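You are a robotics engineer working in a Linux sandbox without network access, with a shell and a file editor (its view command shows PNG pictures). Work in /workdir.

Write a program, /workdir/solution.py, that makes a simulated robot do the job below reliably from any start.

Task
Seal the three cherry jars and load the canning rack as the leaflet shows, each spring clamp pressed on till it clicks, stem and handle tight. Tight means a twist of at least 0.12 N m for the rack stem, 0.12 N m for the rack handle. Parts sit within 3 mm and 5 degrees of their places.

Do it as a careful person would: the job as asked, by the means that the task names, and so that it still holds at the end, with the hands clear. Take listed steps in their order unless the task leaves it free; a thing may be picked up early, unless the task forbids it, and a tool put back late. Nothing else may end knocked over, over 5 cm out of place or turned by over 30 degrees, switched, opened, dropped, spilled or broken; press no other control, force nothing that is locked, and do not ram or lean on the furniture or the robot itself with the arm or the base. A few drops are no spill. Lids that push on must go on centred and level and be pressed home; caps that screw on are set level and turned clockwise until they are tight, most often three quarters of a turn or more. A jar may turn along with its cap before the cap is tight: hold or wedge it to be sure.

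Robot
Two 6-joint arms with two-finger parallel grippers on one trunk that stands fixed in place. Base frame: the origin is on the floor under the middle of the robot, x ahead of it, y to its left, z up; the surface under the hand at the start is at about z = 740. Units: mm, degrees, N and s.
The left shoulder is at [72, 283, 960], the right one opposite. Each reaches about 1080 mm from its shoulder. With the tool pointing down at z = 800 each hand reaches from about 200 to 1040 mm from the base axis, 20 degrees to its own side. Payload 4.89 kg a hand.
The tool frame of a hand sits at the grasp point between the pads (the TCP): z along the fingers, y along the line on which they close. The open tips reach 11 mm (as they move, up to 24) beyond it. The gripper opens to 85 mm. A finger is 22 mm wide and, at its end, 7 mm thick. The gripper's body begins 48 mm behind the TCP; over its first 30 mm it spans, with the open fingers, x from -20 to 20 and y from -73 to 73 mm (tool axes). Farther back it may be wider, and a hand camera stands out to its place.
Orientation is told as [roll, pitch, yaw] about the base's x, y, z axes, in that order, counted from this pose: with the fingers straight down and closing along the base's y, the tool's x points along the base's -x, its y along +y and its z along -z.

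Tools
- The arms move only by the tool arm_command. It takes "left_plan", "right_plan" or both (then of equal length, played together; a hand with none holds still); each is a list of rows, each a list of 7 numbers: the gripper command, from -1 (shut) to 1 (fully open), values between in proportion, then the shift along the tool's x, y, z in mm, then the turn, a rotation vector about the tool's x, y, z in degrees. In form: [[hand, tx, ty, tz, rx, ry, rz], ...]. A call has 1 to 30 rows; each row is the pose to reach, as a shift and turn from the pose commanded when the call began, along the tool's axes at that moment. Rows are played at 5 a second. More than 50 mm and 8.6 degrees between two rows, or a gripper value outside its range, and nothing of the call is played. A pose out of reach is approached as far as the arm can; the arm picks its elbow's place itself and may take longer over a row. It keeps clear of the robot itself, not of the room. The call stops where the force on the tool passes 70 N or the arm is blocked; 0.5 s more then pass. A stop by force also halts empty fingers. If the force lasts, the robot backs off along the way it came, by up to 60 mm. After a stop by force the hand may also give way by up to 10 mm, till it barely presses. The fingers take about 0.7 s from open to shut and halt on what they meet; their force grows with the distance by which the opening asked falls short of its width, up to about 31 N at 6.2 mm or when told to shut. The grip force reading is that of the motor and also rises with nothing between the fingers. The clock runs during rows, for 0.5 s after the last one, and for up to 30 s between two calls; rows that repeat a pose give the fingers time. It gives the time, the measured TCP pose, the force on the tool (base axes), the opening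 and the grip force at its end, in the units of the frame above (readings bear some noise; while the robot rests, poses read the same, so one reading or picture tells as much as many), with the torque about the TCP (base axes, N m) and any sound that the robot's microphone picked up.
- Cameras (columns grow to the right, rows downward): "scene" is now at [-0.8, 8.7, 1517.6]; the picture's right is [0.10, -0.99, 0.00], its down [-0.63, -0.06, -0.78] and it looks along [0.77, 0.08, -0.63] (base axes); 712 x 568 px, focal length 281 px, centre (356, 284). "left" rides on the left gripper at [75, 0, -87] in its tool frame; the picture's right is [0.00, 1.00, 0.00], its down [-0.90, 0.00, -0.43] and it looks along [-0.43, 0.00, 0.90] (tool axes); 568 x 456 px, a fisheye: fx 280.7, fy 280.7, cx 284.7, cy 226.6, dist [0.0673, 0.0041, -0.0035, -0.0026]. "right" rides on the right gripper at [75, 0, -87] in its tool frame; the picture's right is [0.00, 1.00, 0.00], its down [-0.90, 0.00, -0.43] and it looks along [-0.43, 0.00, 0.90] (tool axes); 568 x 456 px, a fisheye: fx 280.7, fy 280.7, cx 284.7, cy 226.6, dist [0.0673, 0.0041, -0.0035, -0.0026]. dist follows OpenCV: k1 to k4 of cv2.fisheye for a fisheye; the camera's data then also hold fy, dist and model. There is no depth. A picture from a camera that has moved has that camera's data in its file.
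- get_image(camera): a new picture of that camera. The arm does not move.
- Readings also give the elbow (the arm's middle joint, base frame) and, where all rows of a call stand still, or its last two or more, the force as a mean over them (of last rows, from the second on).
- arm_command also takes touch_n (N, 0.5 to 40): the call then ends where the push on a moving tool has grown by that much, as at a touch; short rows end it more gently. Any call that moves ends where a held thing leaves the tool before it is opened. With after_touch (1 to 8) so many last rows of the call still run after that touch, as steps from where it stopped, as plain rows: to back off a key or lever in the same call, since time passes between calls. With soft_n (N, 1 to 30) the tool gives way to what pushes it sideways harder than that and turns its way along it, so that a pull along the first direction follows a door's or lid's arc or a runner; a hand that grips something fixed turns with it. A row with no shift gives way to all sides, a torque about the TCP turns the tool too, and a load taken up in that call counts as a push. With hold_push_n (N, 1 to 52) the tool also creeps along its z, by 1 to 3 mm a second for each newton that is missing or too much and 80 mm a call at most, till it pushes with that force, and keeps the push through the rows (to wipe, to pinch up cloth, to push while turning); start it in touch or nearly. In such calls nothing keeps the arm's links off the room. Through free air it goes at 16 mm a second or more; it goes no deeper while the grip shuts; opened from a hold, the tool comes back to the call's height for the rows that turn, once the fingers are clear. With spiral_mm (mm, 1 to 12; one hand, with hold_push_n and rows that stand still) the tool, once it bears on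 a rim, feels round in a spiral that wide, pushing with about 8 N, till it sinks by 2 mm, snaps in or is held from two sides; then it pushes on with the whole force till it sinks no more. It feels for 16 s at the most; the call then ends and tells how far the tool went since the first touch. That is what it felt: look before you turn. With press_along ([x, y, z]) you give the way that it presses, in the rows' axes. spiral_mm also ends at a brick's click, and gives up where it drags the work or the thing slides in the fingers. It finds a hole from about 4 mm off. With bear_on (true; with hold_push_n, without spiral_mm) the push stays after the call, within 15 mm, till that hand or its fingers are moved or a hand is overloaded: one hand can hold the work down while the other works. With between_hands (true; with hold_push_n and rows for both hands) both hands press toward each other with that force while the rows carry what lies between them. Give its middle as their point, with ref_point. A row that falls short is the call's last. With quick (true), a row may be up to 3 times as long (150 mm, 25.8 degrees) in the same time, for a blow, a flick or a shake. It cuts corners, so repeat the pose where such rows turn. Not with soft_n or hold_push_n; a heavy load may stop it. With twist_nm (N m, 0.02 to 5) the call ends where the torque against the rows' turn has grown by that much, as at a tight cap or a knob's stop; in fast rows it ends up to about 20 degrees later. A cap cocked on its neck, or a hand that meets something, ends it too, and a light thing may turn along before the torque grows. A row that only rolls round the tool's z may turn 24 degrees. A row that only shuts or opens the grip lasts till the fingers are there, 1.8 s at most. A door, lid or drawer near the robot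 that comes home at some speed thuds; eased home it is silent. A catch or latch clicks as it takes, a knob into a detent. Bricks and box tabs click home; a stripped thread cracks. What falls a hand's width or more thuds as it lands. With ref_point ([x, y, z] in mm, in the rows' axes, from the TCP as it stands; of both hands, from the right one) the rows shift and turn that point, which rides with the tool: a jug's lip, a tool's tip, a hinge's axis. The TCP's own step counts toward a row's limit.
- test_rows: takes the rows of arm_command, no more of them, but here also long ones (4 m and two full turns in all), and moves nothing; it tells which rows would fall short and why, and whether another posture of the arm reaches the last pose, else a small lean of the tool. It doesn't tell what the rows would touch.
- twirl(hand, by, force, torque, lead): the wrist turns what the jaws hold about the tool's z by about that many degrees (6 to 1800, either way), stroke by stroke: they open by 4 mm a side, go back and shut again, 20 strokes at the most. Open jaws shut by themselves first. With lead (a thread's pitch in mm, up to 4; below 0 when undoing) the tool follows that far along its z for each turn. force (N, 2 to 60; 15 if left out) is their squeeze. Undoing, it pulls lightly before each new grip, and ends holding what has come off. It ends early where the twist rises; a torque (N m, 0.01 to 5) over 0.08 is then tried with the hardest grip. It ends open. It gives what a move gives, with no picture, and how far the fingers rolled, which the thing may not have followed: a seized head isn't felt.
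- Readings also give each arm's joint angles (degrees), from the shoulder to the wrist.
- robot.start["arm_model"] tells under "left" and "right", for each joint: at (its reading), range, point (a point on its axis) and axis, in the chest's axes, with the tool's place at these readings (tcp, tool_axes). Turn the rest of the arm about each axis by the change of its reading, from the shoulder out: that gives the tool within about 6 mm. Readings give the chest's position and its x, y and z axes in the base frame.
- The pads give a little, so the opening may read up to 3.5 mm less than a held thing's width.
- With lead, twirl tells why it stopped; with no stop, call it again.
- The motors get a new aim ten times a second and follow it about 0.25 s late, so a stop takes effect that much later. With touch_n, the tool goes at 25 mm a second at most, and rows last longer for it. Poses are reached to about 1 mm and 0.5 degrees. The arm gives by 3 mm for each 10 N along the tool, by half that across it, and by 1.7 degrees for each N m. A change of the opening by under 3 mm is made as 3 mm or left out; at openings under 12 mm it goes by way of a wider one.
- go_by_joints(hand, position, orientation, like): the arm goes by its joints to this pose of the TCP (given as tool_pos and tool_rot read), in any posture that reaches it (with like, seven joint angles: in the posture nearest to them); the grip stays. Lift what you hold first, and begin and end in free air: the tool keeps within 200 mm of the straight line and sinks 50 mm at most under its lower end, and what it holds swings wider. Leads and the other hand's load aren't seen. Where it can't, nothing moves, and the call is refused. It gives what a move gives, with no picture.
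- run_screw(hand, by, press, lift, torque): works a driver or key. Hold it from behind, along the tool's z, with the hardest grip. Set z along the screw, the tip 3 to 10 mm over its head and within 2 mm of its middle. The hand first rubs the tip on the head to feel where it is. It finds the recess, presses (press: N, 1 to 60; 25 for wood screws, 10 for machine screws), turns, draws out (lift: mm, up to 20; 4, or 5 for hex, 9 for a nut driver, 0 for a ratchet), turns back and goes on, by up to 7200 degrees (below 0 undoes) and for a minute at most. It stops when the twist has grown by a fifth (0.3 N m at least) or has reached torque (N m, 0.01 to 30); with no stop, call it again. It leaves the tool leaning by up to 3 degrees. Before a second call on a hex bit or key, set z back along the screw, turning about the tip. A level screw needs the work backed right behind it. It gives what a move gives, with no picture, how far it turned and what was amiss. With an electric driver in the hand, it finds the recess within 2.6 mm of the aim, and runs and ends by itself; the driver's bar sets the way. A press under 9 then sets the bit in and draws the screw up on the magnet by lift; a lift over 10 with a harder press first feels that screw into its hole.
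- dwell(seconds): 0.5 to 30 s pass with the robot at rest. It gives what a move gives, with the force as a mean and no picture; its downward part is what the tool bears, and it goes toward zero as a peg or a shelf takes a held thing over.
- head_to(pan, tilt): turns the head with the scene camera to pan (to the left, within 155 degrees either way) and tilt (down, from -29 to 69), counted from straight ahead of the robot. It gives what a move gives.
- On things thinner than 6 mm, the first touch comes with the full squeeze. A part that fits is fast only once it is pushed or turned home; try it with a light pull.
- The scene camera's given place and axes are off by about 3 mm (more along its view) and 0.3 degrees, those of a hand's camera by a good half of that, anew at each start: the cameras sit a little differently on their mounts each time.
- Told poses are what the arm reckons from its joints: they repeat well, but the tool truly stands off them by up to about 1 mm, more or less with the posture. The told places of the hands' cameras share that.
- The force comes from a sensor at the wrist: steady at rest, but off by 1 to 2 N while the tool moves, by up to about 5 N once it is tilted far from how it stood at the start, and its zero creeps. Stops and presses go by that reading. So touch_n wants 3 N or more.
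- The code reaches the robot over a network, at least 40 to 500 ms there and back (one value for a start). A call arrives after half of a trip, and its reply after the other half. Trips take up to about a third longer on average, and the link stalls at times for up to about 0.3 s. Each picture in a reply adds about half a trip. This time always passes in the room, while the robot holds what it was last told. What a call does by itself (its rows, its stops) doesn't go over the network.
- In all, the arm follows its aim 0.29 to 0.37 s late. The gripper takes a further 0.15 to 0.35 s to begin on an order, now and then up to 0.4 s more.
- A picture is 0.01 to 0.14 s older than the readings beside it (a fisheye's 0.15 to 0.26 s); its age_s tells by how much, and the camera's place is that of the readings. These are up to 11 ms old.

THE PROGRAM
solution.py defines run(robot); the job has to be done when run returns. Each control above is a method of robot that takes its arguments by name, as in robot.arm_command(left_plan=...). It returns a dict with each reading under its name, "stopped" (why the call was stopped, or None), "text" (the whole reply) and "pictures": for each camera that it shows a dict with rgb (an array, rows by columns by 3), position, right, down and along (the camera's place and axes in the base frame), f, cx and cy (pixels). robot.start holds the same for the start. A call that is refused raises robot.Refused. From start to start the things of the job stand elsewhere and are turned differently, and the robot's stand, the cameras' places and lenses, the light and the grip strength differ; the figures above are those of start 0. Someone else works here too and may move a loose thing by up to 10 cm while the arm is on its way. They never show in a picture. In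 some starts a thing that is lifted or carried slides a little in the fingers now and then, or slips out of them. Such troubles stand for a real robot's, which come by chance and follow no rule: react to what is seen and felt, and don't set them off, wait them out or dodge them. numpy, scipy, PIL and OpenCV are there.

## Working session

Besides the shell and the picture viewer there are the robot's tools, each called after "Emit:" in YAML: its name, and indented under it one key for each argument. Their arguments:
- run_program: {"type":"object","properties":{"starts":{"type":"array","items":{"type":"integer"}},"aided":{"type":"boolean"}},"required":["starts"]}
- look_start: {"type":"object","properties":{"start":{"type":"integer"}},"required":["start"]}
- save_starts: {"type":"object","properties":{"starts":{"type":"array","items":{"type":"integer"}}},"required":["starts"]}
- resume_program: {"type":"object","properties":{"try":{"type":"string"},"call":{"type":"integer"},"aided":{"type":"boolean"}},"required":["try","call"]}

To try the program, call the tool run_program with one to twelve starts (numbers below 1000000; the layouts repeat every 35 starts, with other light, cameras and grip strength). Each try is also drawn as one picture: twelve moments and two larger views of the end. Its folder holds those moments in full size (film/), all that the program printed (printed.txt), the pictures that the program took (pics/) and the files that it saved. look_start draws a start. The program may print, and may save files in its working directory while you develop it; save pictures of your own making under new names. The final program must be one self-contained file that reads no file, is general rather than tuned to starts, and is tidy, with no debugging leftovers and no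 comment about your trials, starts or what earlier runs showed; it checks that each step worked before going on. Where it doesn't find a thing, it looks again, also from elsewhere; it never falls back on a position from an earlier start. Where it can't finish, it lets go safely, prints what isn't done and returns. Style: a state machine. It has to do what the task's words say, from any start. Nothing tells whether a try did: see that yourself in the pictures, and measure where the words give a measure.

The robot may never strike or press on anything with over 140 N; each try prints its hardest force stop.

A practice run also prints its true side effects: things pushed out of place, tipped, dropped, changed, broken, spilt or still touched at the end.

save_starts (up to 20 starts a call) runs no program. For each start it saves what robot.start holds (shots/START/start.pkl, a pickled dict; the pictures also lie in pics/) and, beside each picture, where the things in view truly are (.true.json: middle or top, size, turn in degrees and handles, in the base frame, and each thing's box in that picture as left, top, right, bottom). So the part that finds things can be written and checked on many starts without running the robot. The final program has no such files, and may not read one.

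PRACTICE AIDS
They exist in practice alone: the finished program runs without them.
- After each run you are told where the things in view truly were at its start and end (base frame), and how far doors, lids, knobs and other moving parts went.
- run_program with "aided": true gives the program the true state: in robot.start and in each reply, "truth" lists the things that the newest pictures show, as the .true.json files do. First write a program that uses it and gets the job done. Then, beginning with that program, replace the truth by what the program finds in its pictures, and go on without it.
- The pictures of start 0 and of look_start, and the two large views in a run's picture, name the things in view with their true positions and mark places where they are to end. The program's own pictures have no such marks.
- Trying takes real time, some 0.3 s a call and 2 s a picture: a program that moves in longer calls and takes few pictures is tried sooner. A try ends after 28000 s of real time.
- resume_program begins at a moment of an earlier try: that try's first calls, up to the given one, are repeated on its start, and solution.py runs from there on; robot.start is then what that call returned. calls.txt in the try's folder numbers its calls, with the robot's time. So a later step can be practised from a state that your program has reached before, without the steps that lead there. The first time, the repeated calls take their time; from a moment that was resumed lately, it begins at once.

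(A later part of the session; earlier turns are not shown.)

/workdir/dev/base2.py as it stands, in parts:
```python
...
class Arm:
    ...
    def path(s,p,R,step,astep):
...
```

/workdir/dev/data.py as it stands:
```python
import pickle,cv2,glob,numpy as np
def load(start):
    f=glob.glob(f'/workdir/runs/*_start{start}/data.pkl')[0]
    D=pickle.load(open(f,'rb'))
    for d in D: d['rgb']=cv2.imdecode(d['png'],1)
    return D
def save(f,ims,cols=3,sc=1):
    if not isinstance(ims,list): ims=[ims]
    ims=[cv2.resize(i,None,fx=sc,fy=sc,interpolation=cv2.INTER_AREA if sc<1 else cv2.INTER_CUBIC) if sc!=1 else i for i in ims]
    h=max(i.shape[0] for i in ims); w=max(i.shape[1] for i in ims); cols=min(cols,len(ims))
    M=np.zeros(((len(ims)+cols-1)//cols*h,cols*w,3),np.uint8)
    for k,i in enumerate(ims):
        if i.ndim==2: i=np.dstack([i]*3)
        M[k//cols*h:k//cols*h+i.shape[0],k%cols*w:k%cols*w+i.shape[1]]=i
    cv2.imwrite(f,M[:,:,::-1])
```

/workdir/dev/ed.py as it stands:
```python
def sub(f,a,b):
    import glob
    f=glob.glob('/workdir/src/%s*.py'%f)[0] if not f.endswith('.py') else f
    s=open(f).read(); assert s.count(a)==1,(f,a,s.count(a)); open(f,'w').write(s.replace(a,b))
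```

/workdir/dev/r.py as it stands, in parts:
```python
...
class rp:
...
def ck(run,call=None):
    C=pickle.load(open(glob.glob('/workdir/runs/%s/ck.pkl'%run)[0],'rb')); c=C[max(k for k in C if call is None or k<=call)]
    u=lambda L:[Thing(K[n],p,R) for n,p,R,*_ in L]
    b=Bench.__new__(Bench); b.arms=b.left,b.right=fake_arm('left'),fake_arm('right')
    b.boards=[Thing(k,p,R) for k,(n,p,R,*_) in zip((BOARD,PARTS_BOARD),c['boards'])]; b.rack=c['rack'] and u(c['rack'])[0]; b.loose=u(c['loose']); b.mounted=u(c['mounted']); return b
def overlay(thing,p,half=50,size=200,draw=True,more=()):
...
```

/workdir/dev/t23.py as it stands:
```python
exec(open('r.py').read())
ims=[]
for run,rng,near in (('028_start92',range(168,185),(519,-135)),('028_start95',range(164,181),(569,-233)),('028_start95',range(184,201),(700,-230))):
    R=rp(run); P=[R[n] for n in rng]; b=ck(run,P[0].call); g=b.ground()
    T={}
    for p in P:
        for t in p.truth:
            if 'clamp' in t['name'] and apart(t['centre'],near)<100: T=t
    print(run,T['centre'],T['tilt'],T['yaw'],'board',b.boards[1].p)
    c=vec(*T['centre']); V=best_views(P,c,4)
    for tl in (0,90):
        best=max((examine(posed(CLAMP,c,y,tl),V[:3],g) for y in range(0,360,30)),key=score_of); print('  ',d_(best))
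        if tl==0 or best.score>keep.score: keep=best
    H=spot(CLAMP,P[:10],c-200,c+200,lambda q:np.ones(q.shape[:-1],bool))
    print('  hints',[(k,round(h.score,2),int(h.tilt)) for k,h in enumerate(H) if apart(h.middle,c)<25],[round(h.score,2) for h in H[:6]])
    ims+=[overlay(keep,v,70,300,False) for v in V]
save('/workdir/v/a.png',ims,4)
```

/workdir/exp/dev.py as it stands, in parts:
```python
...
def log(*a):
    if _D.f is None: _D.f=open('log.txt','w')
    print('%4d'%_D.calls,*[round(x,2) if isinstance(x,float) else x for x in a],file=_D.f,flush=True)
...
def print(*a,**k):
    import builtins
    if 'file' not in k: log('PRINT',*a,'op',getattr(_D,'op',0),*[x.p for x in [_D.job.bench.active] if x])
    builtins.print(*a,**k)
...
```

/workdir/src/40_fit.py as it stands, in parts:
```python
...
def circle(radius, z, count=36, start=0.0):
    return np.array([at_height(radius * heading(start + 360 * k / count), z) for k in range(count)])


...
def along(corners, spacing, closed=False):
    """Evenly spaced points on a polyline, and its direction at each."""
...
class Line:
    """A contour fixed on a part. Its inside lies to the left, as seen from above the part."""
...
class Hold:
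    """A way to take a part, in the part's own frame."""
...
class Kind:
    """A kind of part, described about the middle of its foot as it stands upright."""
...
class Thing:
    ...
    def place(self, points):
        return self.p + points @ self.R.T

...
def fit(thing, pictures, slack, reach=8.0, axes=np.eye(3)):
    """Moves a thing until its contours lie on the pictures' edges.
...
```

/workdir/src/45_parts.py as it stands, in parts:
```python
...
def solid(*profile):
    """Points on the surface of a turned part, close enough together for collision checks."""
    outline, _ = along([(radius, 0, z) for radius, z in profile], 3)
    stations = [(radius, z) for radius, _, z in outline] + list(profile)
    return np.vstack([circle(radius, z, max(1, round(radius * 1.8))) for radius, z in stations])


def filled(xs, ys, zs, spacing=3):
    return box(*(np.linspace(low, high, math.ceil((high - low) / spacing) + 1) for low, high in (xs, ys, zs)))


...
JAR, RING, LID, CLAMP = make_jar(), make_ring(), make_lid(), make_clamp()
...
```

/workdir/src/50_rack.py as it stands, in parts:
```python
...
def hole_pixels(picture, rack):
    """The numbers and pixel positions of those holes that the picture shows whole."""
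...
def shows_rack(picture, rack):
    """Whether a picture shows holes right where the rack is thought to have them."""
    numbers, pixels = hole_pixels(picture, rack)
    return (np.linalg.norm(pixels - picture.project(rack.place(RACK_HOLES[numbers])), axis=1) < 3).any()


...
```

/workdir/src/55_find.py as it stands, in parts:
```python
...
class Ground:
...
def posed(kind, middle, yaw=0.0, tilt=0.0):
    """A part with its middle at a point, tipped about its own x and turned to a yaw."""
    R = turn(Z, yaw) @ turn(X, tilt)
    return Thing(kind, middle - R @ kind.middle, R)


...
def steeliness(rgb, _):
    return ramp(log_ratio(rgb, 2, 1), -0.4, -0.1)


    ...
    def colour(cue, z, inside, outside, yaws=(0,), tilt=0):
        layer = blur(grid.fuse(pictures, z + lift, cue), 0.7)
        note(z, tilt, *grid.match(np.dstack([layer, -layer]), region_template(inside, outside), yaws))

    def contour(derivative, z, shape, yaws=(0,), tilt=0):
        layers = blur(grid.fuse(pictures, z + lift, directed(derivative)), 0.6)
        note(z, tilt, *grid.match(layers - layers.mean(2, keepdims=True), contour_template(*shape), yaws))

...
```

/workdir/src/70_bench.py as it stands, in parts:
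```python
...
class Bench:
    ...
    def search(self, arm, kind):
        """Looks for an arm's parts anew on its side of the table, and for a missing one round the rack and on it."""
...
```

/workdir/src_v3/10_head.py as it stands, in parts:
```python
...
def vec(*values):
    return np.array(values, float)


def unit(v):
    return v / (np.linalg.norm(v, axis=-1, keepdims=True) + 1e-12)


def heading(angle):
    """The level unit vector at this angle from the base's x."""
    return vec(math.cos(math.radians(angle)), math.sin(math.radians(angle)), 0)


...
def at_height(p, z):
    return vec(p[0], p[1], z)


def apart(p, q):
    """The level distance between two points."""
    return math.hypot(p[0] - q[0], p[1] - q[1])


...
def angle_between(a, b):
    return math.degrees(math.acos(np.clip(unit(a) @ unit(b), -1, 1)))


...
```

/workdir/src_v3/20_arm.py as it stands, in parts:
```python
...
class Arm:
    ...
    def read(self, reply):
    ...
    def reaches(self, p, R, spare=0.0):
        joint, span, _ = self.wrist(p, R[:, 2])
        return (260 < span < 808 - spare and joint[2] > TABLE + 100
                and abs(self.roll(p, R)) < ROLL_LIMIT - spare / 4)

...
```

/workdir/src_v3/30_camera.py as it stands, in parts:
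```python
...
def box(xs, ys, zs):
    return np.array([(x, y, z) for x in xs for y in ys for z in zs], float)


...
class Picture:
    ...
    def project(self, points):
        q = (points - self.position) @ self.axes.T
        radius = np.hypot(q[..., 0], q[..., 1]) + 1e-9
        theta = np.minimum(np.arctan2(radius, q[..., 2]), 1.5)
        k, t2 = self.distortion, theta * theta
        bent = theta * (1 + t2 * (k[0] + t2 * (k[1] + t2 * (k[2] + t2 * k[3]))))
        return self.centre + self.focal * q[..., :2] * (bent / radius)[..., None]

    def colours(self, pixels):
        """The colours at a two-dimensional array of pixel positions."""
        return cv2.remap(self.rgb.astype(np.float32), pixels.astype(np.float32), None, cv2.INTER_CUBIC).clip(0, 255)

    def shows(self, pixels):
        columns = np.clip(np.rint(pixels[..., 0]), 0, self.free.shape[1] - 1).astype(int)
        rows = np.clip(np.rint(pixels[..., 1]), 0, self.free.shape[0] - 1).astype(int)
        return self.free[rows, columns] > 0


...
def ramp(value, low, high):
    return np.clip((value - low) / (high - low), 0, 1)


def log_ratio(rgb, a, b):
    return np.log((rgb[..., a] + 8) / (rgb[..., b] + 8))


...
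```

View /workdir/v/a.png

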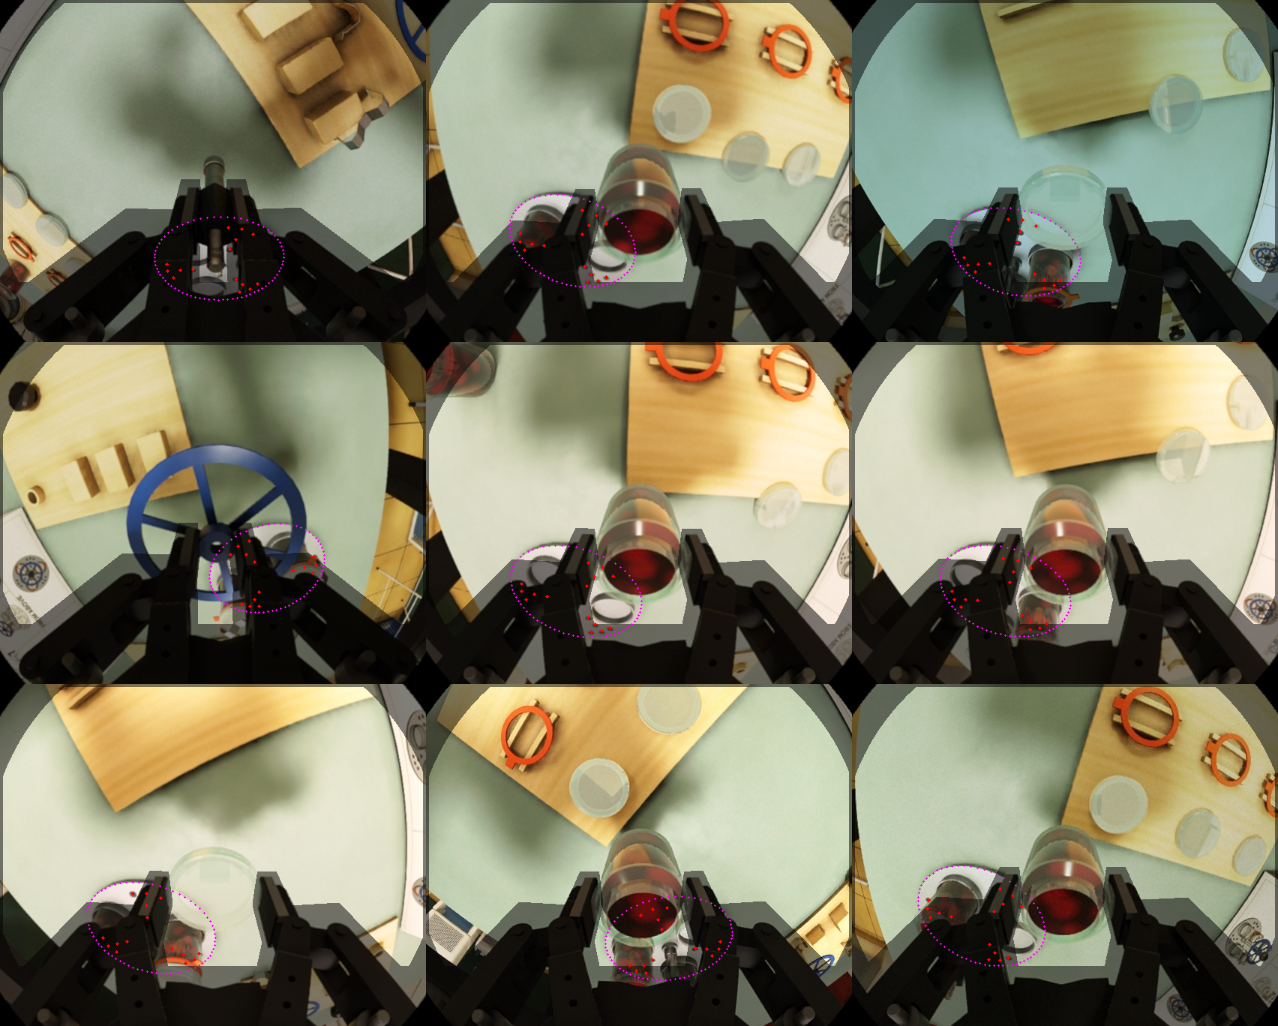

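```bash
cd /workdir/dev
cat > t25.py <<'E'
exec(open('r.py').read())
import re,collections
S=collections.defaultdict(list)
for d in sorted(glob.glob('/workdir/runs/02[678]_*')):
    run=os.path.basename(d); R=rp(run); last=-9
    for l in open(d+'/log.txt'):
        m=re.search(r'seen #(\d+) (NOT )?(\w+) \[(.*)\] t(\d+) y\S+ s(\S+)',l)
        if not m: continue
        n=int(m[1]); p=np.array(m[4].split(),float); T=[t for t in R.D[n]['truth'] if m[3] in t['name'].split()[-1]]
        real=any(apart(t['centre'],p)<(62 if m[3] in('stem','jar') else 25) for t in T)
        S[m[3],real,bool(m[2])].append((float(m[6]),run[2:3]+'/'+run[-2:],n))
for k in sorted(S):
    v=sorted(S[k]); print(k,len(v),v[:6] if k[1] else v[-8:],'median',v[len(v)//2][0])
E
python3 t25.py; cat > t26.py <<'E'
exec(open('r.py').read())
import re
# lid model on jars with and without a lid; doorstep angle against holes found
A=[];B=[];D=[]
for d in sorted(glob.glob('/workdir/runs/028_*'))+sorted(glob.glob('/workdir/runs/026_start7[0-5]')):
    run=os.path.basename(d); R=rp(run)
    for l in open(d+'/log.txt'):
        m=re.search(r'confirm #(\d+) (ring|lid)',l)
        if m:
            n=int(m[1]); P=[R[n-1],R[n]]; T=P[1].truth
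            for j in [t for t in T if 'jar' in t['name'] and abs(t['centre'][2]-784)<2]:
                has=any('lid' in t['name'] and apart(t['centre'],j['centre'])<5 for t in T)
                ring=any('ring' in t['name'].split()[-1] and apart(t['centre'],j['centre'])<8 for t in T)
                if ring: (A if has else B).append(fit(Thing(LID,at_height(j['centre'],815),np.eye(3)),P,(2,2,.5,.5,.5,.1),4).score)
    if '028' in run:
        for n,e in enumerate(R.D):
            if e['held']:
                b=ck(run,e['call'])
                if abs(apart(e['p'],b.rack.p)-180)<4:
                    P=R[n]; D.append((int(angle_between(at_height(e['R'][:,0],0),at_height(b.rack.p-e['p'],0))),len(hole_pixels(P,b.rack)[0]),e['held'][0][:2]))
print('lid',np.percentile(A,[0,2,10,50,90])*100,len(A)); print('none',np.percentile(B,[10,50,90,98,100])*100,len(B)); print(' '.join('%d:%d%s'%x for x in sorted(D)))
E
python3 t26.py
```

```text
('clamp', False, False) 20 [(0.52, '7/85', 415), (0.52, '7/85', 416), (0.52, '7/89', 227), (0.53, '7/85', 317), (0.54, '7/85', 435), (0.55, '7/85', 273), (0.56, '7/85', 378), (0.56, '7/85', 434)] median 0.5
('clamp', False, True) 16 [(0.38, '8/91', 210), (0.4, '7/83', 230), (0.42, '7/88', 251), (0.44, '7/85', 397), (0.44, '8/95', 201), (0.48, '8/92', 185), (0.49, '6/78', 144), (0.5, '8/95', 219)] median 0.38
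('clamp', True, False) 263 [(0.32, '6/81', 107), (0.32, '8/91', 164), (0.36, '8/91', 165), (0.37, '6/77', 146), (0.37, '6/77', 201), (0.38, '8/91', 166)] median 0.54
('clamp', True, True) 13 [(0.32, '6/81', 108), (0.35, '7/88', 206), (0.38, '8/92', 225), (0.43, '6/77', 165), (0.45, '6/77', 177), (0.45, '6/77', 189)] median 0.47
('handle', True, False) 52 [(0.38, '7/89', 393), (0.4, '7/83', 362), (0.4, '7/83', 366), (0.44, '7/83', 363), (0.44, '7/89', 382), (0.46, '7/83', 365)] median 0.62
('handle', True, True) 4 [(0.38, '7/89', 394), (0.38, '7/89', 395), (0.44, '7/83', 364), (0.47, '7/88', 455)] median 0.44
('jar', False, False) 1 [(0.27, '7/82', 154)] median 0.27
('jar', False, True) 5 [(0.27, '7/82', 155), (0.27, '7/82', 156), (0.27, '7/82', 167), (0.32, '7/82', 75), (0.47, '6/80', 41)] median 0.27
('jar', True, False) 184 [(0.33, '6/71', 53), (0.34, '7/82', 55), (0.34, '8/94', 77), (0.36, '6/80', 69), (0.36, '7/82', 54), (0.37, '6/71', 54)] median 0.5
('jar', True, True) 6 [(0.31, '7/82', 178), (0.39, '7/82', 109), (0.55, '7/85', 62), (0.55, '7/85', 63), (0.59, '8/93', 57), (0.59, '8/93', 58)] median 0.55
('lid', False, False) 13 [(0.3, '7/89', 143), (0.33, '7/83', 160), (0.37, '7/83', 142), (0.64, '7/88', 157), (0.64, '7/88', 158), (0.67, '8/92', 131), (0.69, '8/92', 130), (0.76, '8/92', 129)] median 0.33
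('lid', False, True) 5 [(0.31, '7/88', 182), (0.31, '8/90', 178), (0.38, '8/90', 167), (0.47, '7/88', 193), (0.64, '6/71', 85)] median 0.38
('lid', True, False) 153 [(0.4, '8/94', 158), (0.46, '8/94', 156), (0.49, '8/90', 113), (0.52, '8/91', 144), (0.52, '8/94', 159), (0.53, '8/94', 175)] median 0.67
('ring', True, False) 172 [(0.45, '6/73', 71), (0.51, '6/73', 77), (0.51, '8/94', 103), (0.53, '6/73', 72), (0.54, '8/92', 99), (0.54, '8/94', 104)] median 0.64
('stem', False, False) 7 [(0.38, '7/86', 49), (0.39, '7/86', 48), (0.5, '7/87', 56), (0.51, '7/86', 62), (0.52, '7/86', 63), (0.52, '7/87', 55), (0.53, '7/87', 69)] median 0.51
('stem', False, True) 1 [(0.73, '8/95', 49)] median 0.73
('stem', True, False) 76 [(0.43, '6/77', 35), (0.44, '7/82', 35), (0.44, '7/88', 35), (0.45, '8/91', 36), (0.46, '6/78', 35), (0.46, '6/80', 35)] median 0.61
('wheel', True, False) 46 [(0.56, '6/73', 160), (0.6, '6/73', 161), (0.61, '6/80', 137), (0.63, '6/77', 210), (0.63, '6/80', 150), (0.64, '6/75', 157)] median 0.66
lid [29.1 29.9 50.2 65.5 72.9] 52
none [40.5 46.5 52.8 56.2 59.4] 96
0:4ri 0:4ri 1:4ri 1:4ri 8:4li 12:3ri 15:4li 16:2li 18:4li 19:5ri 32:5li 40:9ja 49:6li 52:5li 55:10st 57:11st 63:7li 63:7ri 64:6li 66:8li 74:12st 83:8li 87:8ha 95:15ja 96:15ja 97:5li 105:5li 105:5ri 110:10ja 111:5ri 113:8ja 116:6li 121:2ri 124:6ja 127:4cl 127:4ja 128:2li 128:4cl 128:4cl 128:4ja 129:4ja 131:2ri 133:2ri 133:3ri 134:2ri 135:2ri 135:2ri 136:2ri 137:0ja 138:2ri 139:1ja 139:1li 145:1ja 146:0ja 146:2wh 149:0ja 149:0li 150:0ja 150:0wh 151:4li 156:0li 157:1ja 163:0ja 165:0ja 165:1li 167:3ja 170:2li 171:0st 176:1ja 177:0st 177:0st
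```

```bash
cd /workdir/dev && cat > t27.py <<'E'
exec(open('r.py').read())
import re
ims=[]
R=rp('028_start92')
for n in (129,130,131):
    P=R[n]; ims.append(overlay(posed(LID,vec(507,266,752)),P,80,300,False))
print([(t['name'],t['centre'],t['tilt']) for t in R[129].truth if 'lid' in t['name'] or 'ring' in t['name']])
P=R[150]; ims.append(overlay(posed(LID,vec(482,311,746)),P,80,300,False)); print([(t['name'],t['centre'],t['tilt']) for t in P.truth if 'lid' in t['name']])
for run in ('028_start91','028_start94','026_start72','026_start75'):
    R=rp(run); ns=[int(m[1]) for l in open('/workdir/runs/%s/log.txt'%run) for m in [re.search(r'confirm #(\d+) lid',l)] if m]
    for n in (ns[0]-1,ns[0]):
        P=R[n]; b=ck(run,P.call); ims.append(overlay(posed(LID,at_height(b.rack.p,815)),P,100,300,False))
save('/workdir/v/a.png',ims,4)
E
python3 t27.py
```

```text
[('rubber ring', [523.0, 112.0, 814.0], 0), ('glass lid', [560.0, 547.0, 745.0], 0), ('rubber ring', [615.0, 156.0, 814.0], 0), ('glass lid', [482.0, 311.0, 745.0], 180), ('rubber ring', [506.0, 264.0, 757.0], 171), ('glass lid', [875.0, 367.0, 753.0], 0), ('spring clamp', [682.0, -11.0, 755.0], 90), ('spring clamp', [853.0, -133.0, 755.0], 90), ('spring clamp', [781.0, -122.0, 755.0], 90)]
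[('glass lid', [525.0, 115.0, 821.0], 0), ('glass lid', [482.0, 311.0, 745.0], 180), ('glass lid', [875.0, 367.0, 753.0], 0)]Traceback (most recent call last):
  File "/workdir/dev/t27.py", line 11, in <module>
    for n in (ns[0]-1,ns[0]):
              ~~^^^
IndexError: list index out of range
```

View /workdir/v/a.png

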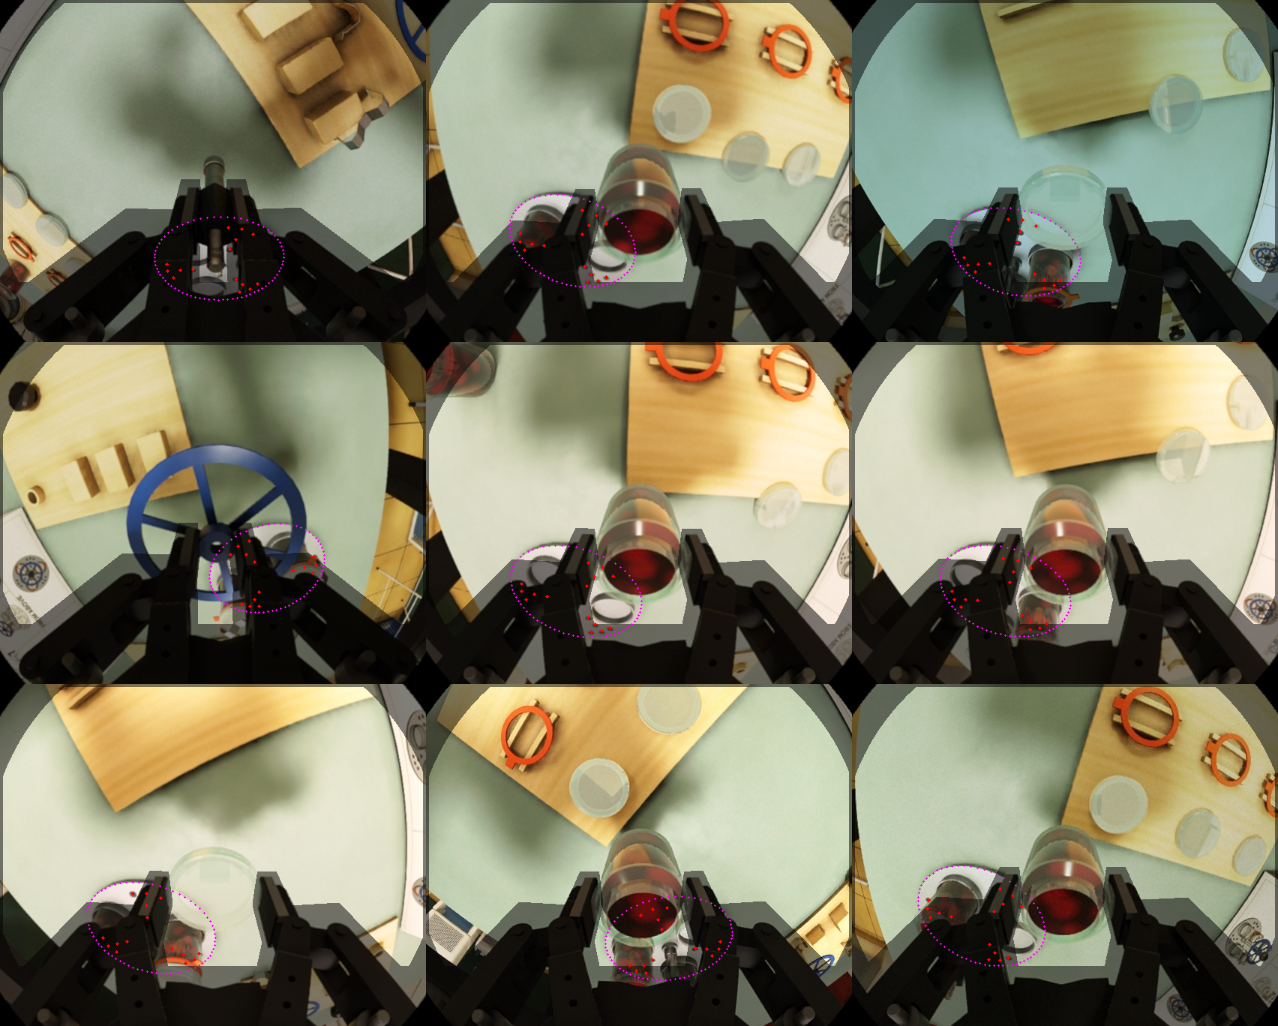

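```bash
cd /workdir/dev && sed -i "s/'026_start72'/'026_start73'/" t27.py && python3 t27.py >/dev/null
```

```text
(no output)
```

View /workdir/v/a.png

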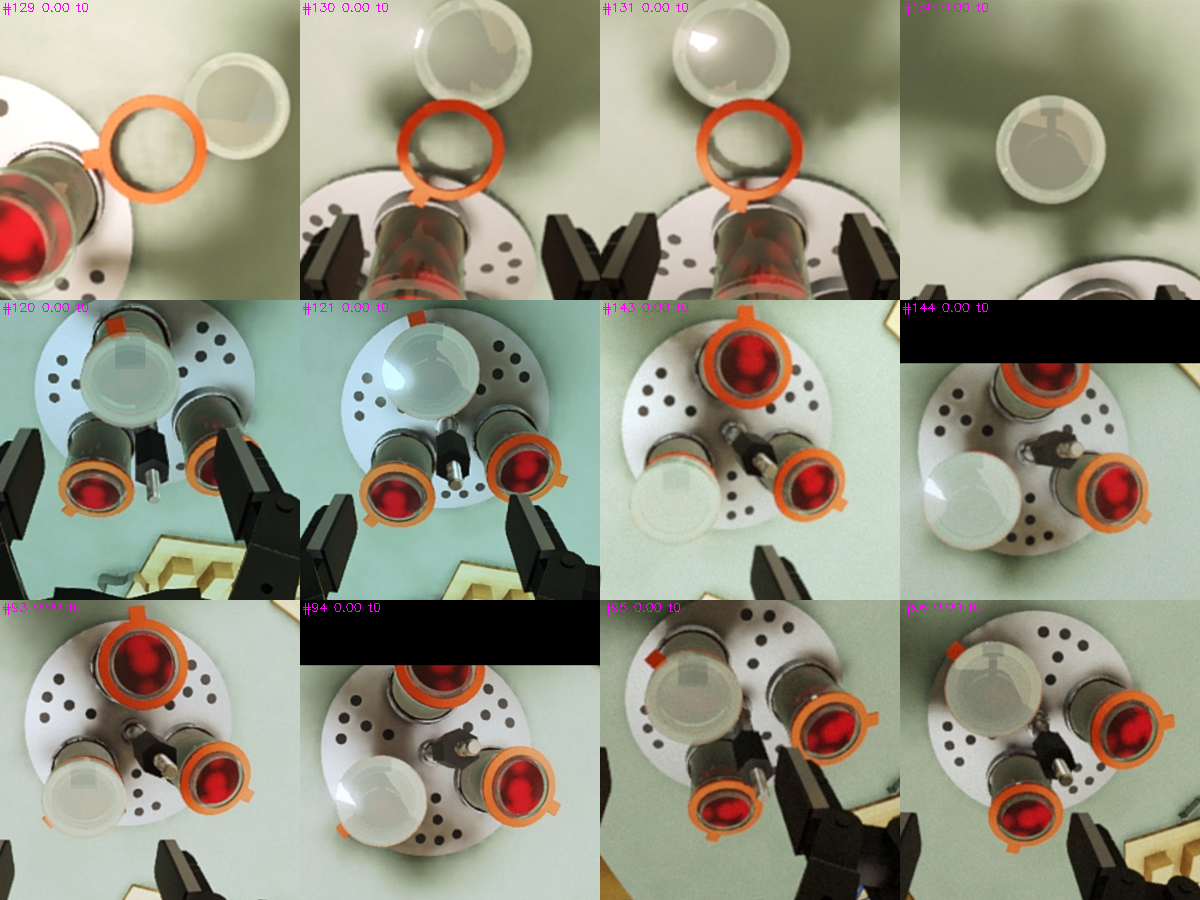

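```bash
cd /workdir/dev && cat > e3.py <<'E'
from ed import sub
# ---- arm
sub('20','''    def play(self''','''    def within_reach(self, p, R):
        """A point, drawn toward the arm's base as far as it takes for the tool to reach it."""
        inward = unit(at_height(self.base - p, 0))
        return next((q for q in p + np.outer(range(0, 150, 5), inward) if self.reaches(q, R)), p)

    def play(self''')
# ---- shapes
sub('45',"solid((22.5, 0), (28, 0), (28, 2), (22.5, 2))","solid((25, 0), (28, 0), (28, 2), (25, 2))")
sub('45','''    return Kind('ring', contours, skin, 1 * Z, [Hold((43.5, 0, 1), 10, (4.5, -0.3, -2.5, -5), (Y,), gap=6, lean=12, gropes=True)], 0.35)''',
'''    groping = dict(depths=(4.5, -0.3, -2.5, -5), gap=6, lean=12, gropes=True)
    holds = [Hold((43.5, 0, 1), 10, across=(Y,), **groping),
             *(Hold(25 * heading(angle) + Z, 6, across=(heading(angle),), mounts=False, **groping) for angle in (180, 90, -90))]
    return Kind('ring', contours, skin, 1 * Z, holds, 0.35)''')
sub('45',"solid((22, 0), (28, 0), (28, 11), (0, 11)), 6 * Z, holds, 0.3)","solid((25, 0), (28, 0), (28, 11), (0, 11)), 6 * Z, holds, 0.35)")
sub('45','''                     Line(profile + 7 * side, any_edge, closed=False, spacing=6, facing=-side),
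                     Line(profile[3:-3] + 7 * side, any_edge, closed=False, spacing=2.5, facing=Z)]
    contours += [Line([corner - 7 * Y, corner + 7 * Y], any_edge, closed=False, facing=Z) for corner in profile[3:-3]]
''','''                     Line(profile + 7 * side, any_edge, closed=False, spacing=6, facing=-side),
                     Line(profile[3:-3] + 7 * side, any_edge, closed=False, spacing=2.5, facing=(Z, -Z))]
    contours += [Line([corner - 7 * Y, corner + 7 * Y], any_edge, closed=False, facing=(Z, -Z)) for corner in profile[3:-3]]
''')
sub('40','''            keep &= -rays @ self.facing > 0.55''','''            keep &= (-rays @ np.atleast_2d(self.facing).T).max(1) > 0.55''')
sub('45',"[Hold((0, 0, 23.5), 39, (9.5, 6))], 0.42)","[Hold((0, 0, 23.5), 39, (9.5, 6))], 0.39)")
sub('45',"58 * Z, holds, 0.42)","58 * Z, holds, 0.4)")
sub('50','''def shows_rack(''','''def shows_rack(''')
# ---- spotting
sub('55','''        colour(steeliness, 779, filled((-26, 26), (-3, 3), (0, 0)), beside, range(0, 180, 10))
''','''        colour(steeliness, 779, filled((-26, 26), (-3, 3), (0, 0)), beside, range(0, 180, 10))
        for z in 748, 774:
            contour(crisp_edge, z, along(box((-27, 27), (-7, 7), (0,))[[0, 1, 3, 2]], 3, True), range(0, 180, 6))
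''')
E
python3 e3.py && sed -i 's/for tl in (0,90):/for tl in (0,):/' t23.py && time python3 t23.py
```

```text
028_start92 [521.0, -142.0, 758.0] 0 160.0 board [ 774.3 -134.4  740. ]
   clamp [ 519.8 -141.2  740. ] t0 y-20 s0.50
  hints [(13, 0.28, 0), (14, 0.27, 0)] [0.36, 0.35, 0.34, 0.34, 0.32, 0.32]
028_start95 [568.0, -233.0, 758.0] 0 49.0 board [ 824.  -233.4  739.8]
   clamp [ 568.8 -232.1  740. ] t0 y-131 s0.70
  hints [(20, 0.27, 0)] [0.34, 0.33, 0.32, 0.31, 0.31, 0.31]
028_start95 [747.0, -238.0, 766.0] 180 36.0 board [ 824.  -233.4  739.8]
   clamp [ 747.3 -237.8  781.5] t180 y-144 s0.49
  hints [(26, 0.22, 0)] [0.37, 0.36, 0.35, 0.34, 0.34, 0.34]
real	0m25.937s
user	0m26.971s
sys	0m0.427s
```

```bash
cd /workdir/dev && cat > e4.py <<'E'
from ed import sub
sub('55','''        colour(steeliness, 779, filled((-26, 26), (-3, 3), (0, 0)), beside, range(0, 180, 10))
        for z in 748, 774:
            contour(crisp_edge, z, along(box((-27, 27), (-7, 7), (0,))[[0, 1, 3, 2]], 3, True), range(0, 180, 6))
''','''        for z in 749, 774:
            colour(oddness, z, filled((-26, 26), (-3, 3), (0, 0)), beside, range(0, 180, 10))
''')
sub('55','''def steeliness(rgb, _):
    return ramp(log_ratio(rgb, 2, 1), -0.4, -0.1)
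''','''def oddness(rgb, _):
    """How much a narrow thing differs in hue from what it stands on."""
    usual = cv2.medianBlur(rgb.astype(np.uint8), 35).astype(np.float32)
    return ramp(np.hypot(*(log_ratio(rgb, k, 1) - log_ratio(usual, k, 1) for k in (0, 2))), 0.03, 0.15)
''')
E
python3 e4.py && time python3 t23.py
```

```text
028_start92 [521.0, -142.0, 758.0] 0 160.0 board [ 774.3 -134.4  740. ]
   clamp [ 519.8 -141.2  740. ] t0 y-20 s0.50
  hints [(1, 0.21, 0), (8, 0.17, 0)] [0.22, 0.21, 0.21, 0.21, 0.2, 0.2]
028_start95 [568.0, -233.0, 758.0] 0 49.0 board [ 824.  -233.4  739.8]
   clamp [ 568.8 -232.1  740. ] t0 y-131 s0.70
  hints [(9, 0.23, 0)] [0.31, 0.3, 0.28, 0.26, 0.25, 0.25]
028_start95 [747.0, -238.0, 766.0] 180 36.0 board [ 824.  -233.4  739.8]
   clamp [ 747.3 -237.8  781.5] t180 y-144 s0.49
  hints [(7, 0.21, 0), (20, 0.16, 0)] [0.26, 0.25, 0.23, 0.23, 0.22, 0.21]
real	0m24.365s
user	0m24.738s
sys	0m0.291s
```

```bash
cd /workdir/dev && cat > t28.py <<'E'
exec(open('r.py').read())
U=[];D=[]
for d in sorted(glob.glob('/workdir/runs/02[678]_*')):
    run=os.path.basename(d); R=rp(run); nu=0
    for n,e in enumerate(R.D):
        if e['held']: continue
        for t in e['truth'] or []:
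            if 'lid' in t['name'] and (t['tilt']<4 or t['tilt']>176) and t['centre'][2]<760:
                c=vec(*t['centre']); eye=vec(*e['data']['position'])
                if np.linalg.norm(eye-c)<215 and angle_between(eye-c,Z)<25:
                    if t['tilt']<4:
                        nu+=1
                        if nu%4: continue
                    P=R[n]
                    if not P.shows(P.project(c+circle(30,0,12))).all(): continue
                    l=fit(posed(LID,c),[P],(3,3,.3,.1,.1,.1),4)
                    prof=[np.median(P.colours(P.project(l.place(circle(r,10.5,48)))[None])[0].mean(1)) for r in (17,19,24,25.5)]
                    f=(np.mean(prof[2:])-np.mean(prof[:2]))/np.mean(prof)
                    (U if t['tilt']<4 else D).append((f,run,n,overlay(l,P,40,150,False)))
U.sort(key=lambda x:x[0]); D.sort(key=lambda x:x[0])
print(len(U),np.round([100*u[0] for u in U]).astype(int)); print([(round(100*u[0]),u[1][2:],u[2]) for u in D])
save('/workdir/v/a.png',[u[3] for u in U[:4]+U[len(U)//2:len(U)//2+4]+U[-8:]+D[:16]],8)
E
python3 t28.py
```

```text
53 [-6 -6 -5 -5 -5 -4 -2 -1  0  1  1  2  2  2  2  2  2  2  3  3  3  3  3  3  3  3  3  3  3  3  4  4  4  4  4  4  4  4  4  4  4  4  5  5  5  5  5  5  5  6  7  7  7]
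[(-13, '7_start89', 143), (-1, '7_start89', 243), (3, '7_start89', 375), (5, '7_start89', 325), (5, '7_start89', 292), (7, '7_start85', 203), (12, '8_start92', 151), (16, '8_start92', 129), (17, '8_start92', 131), (17, '8_start92', 130), (18, '7_start85', 204), (18, '7_start89', 217), (18, '7_start89', 153), (19, '7_start89', 274), (20, '7_start89', 372), (21, '7_start89', 321), (23, '7_start88', 261), (23, '7_start88', 444), (24, '7_start88', 323), (25, '7_start88', 379), (25, '7_start88', 204), (25, '8_start92', 150)]
```

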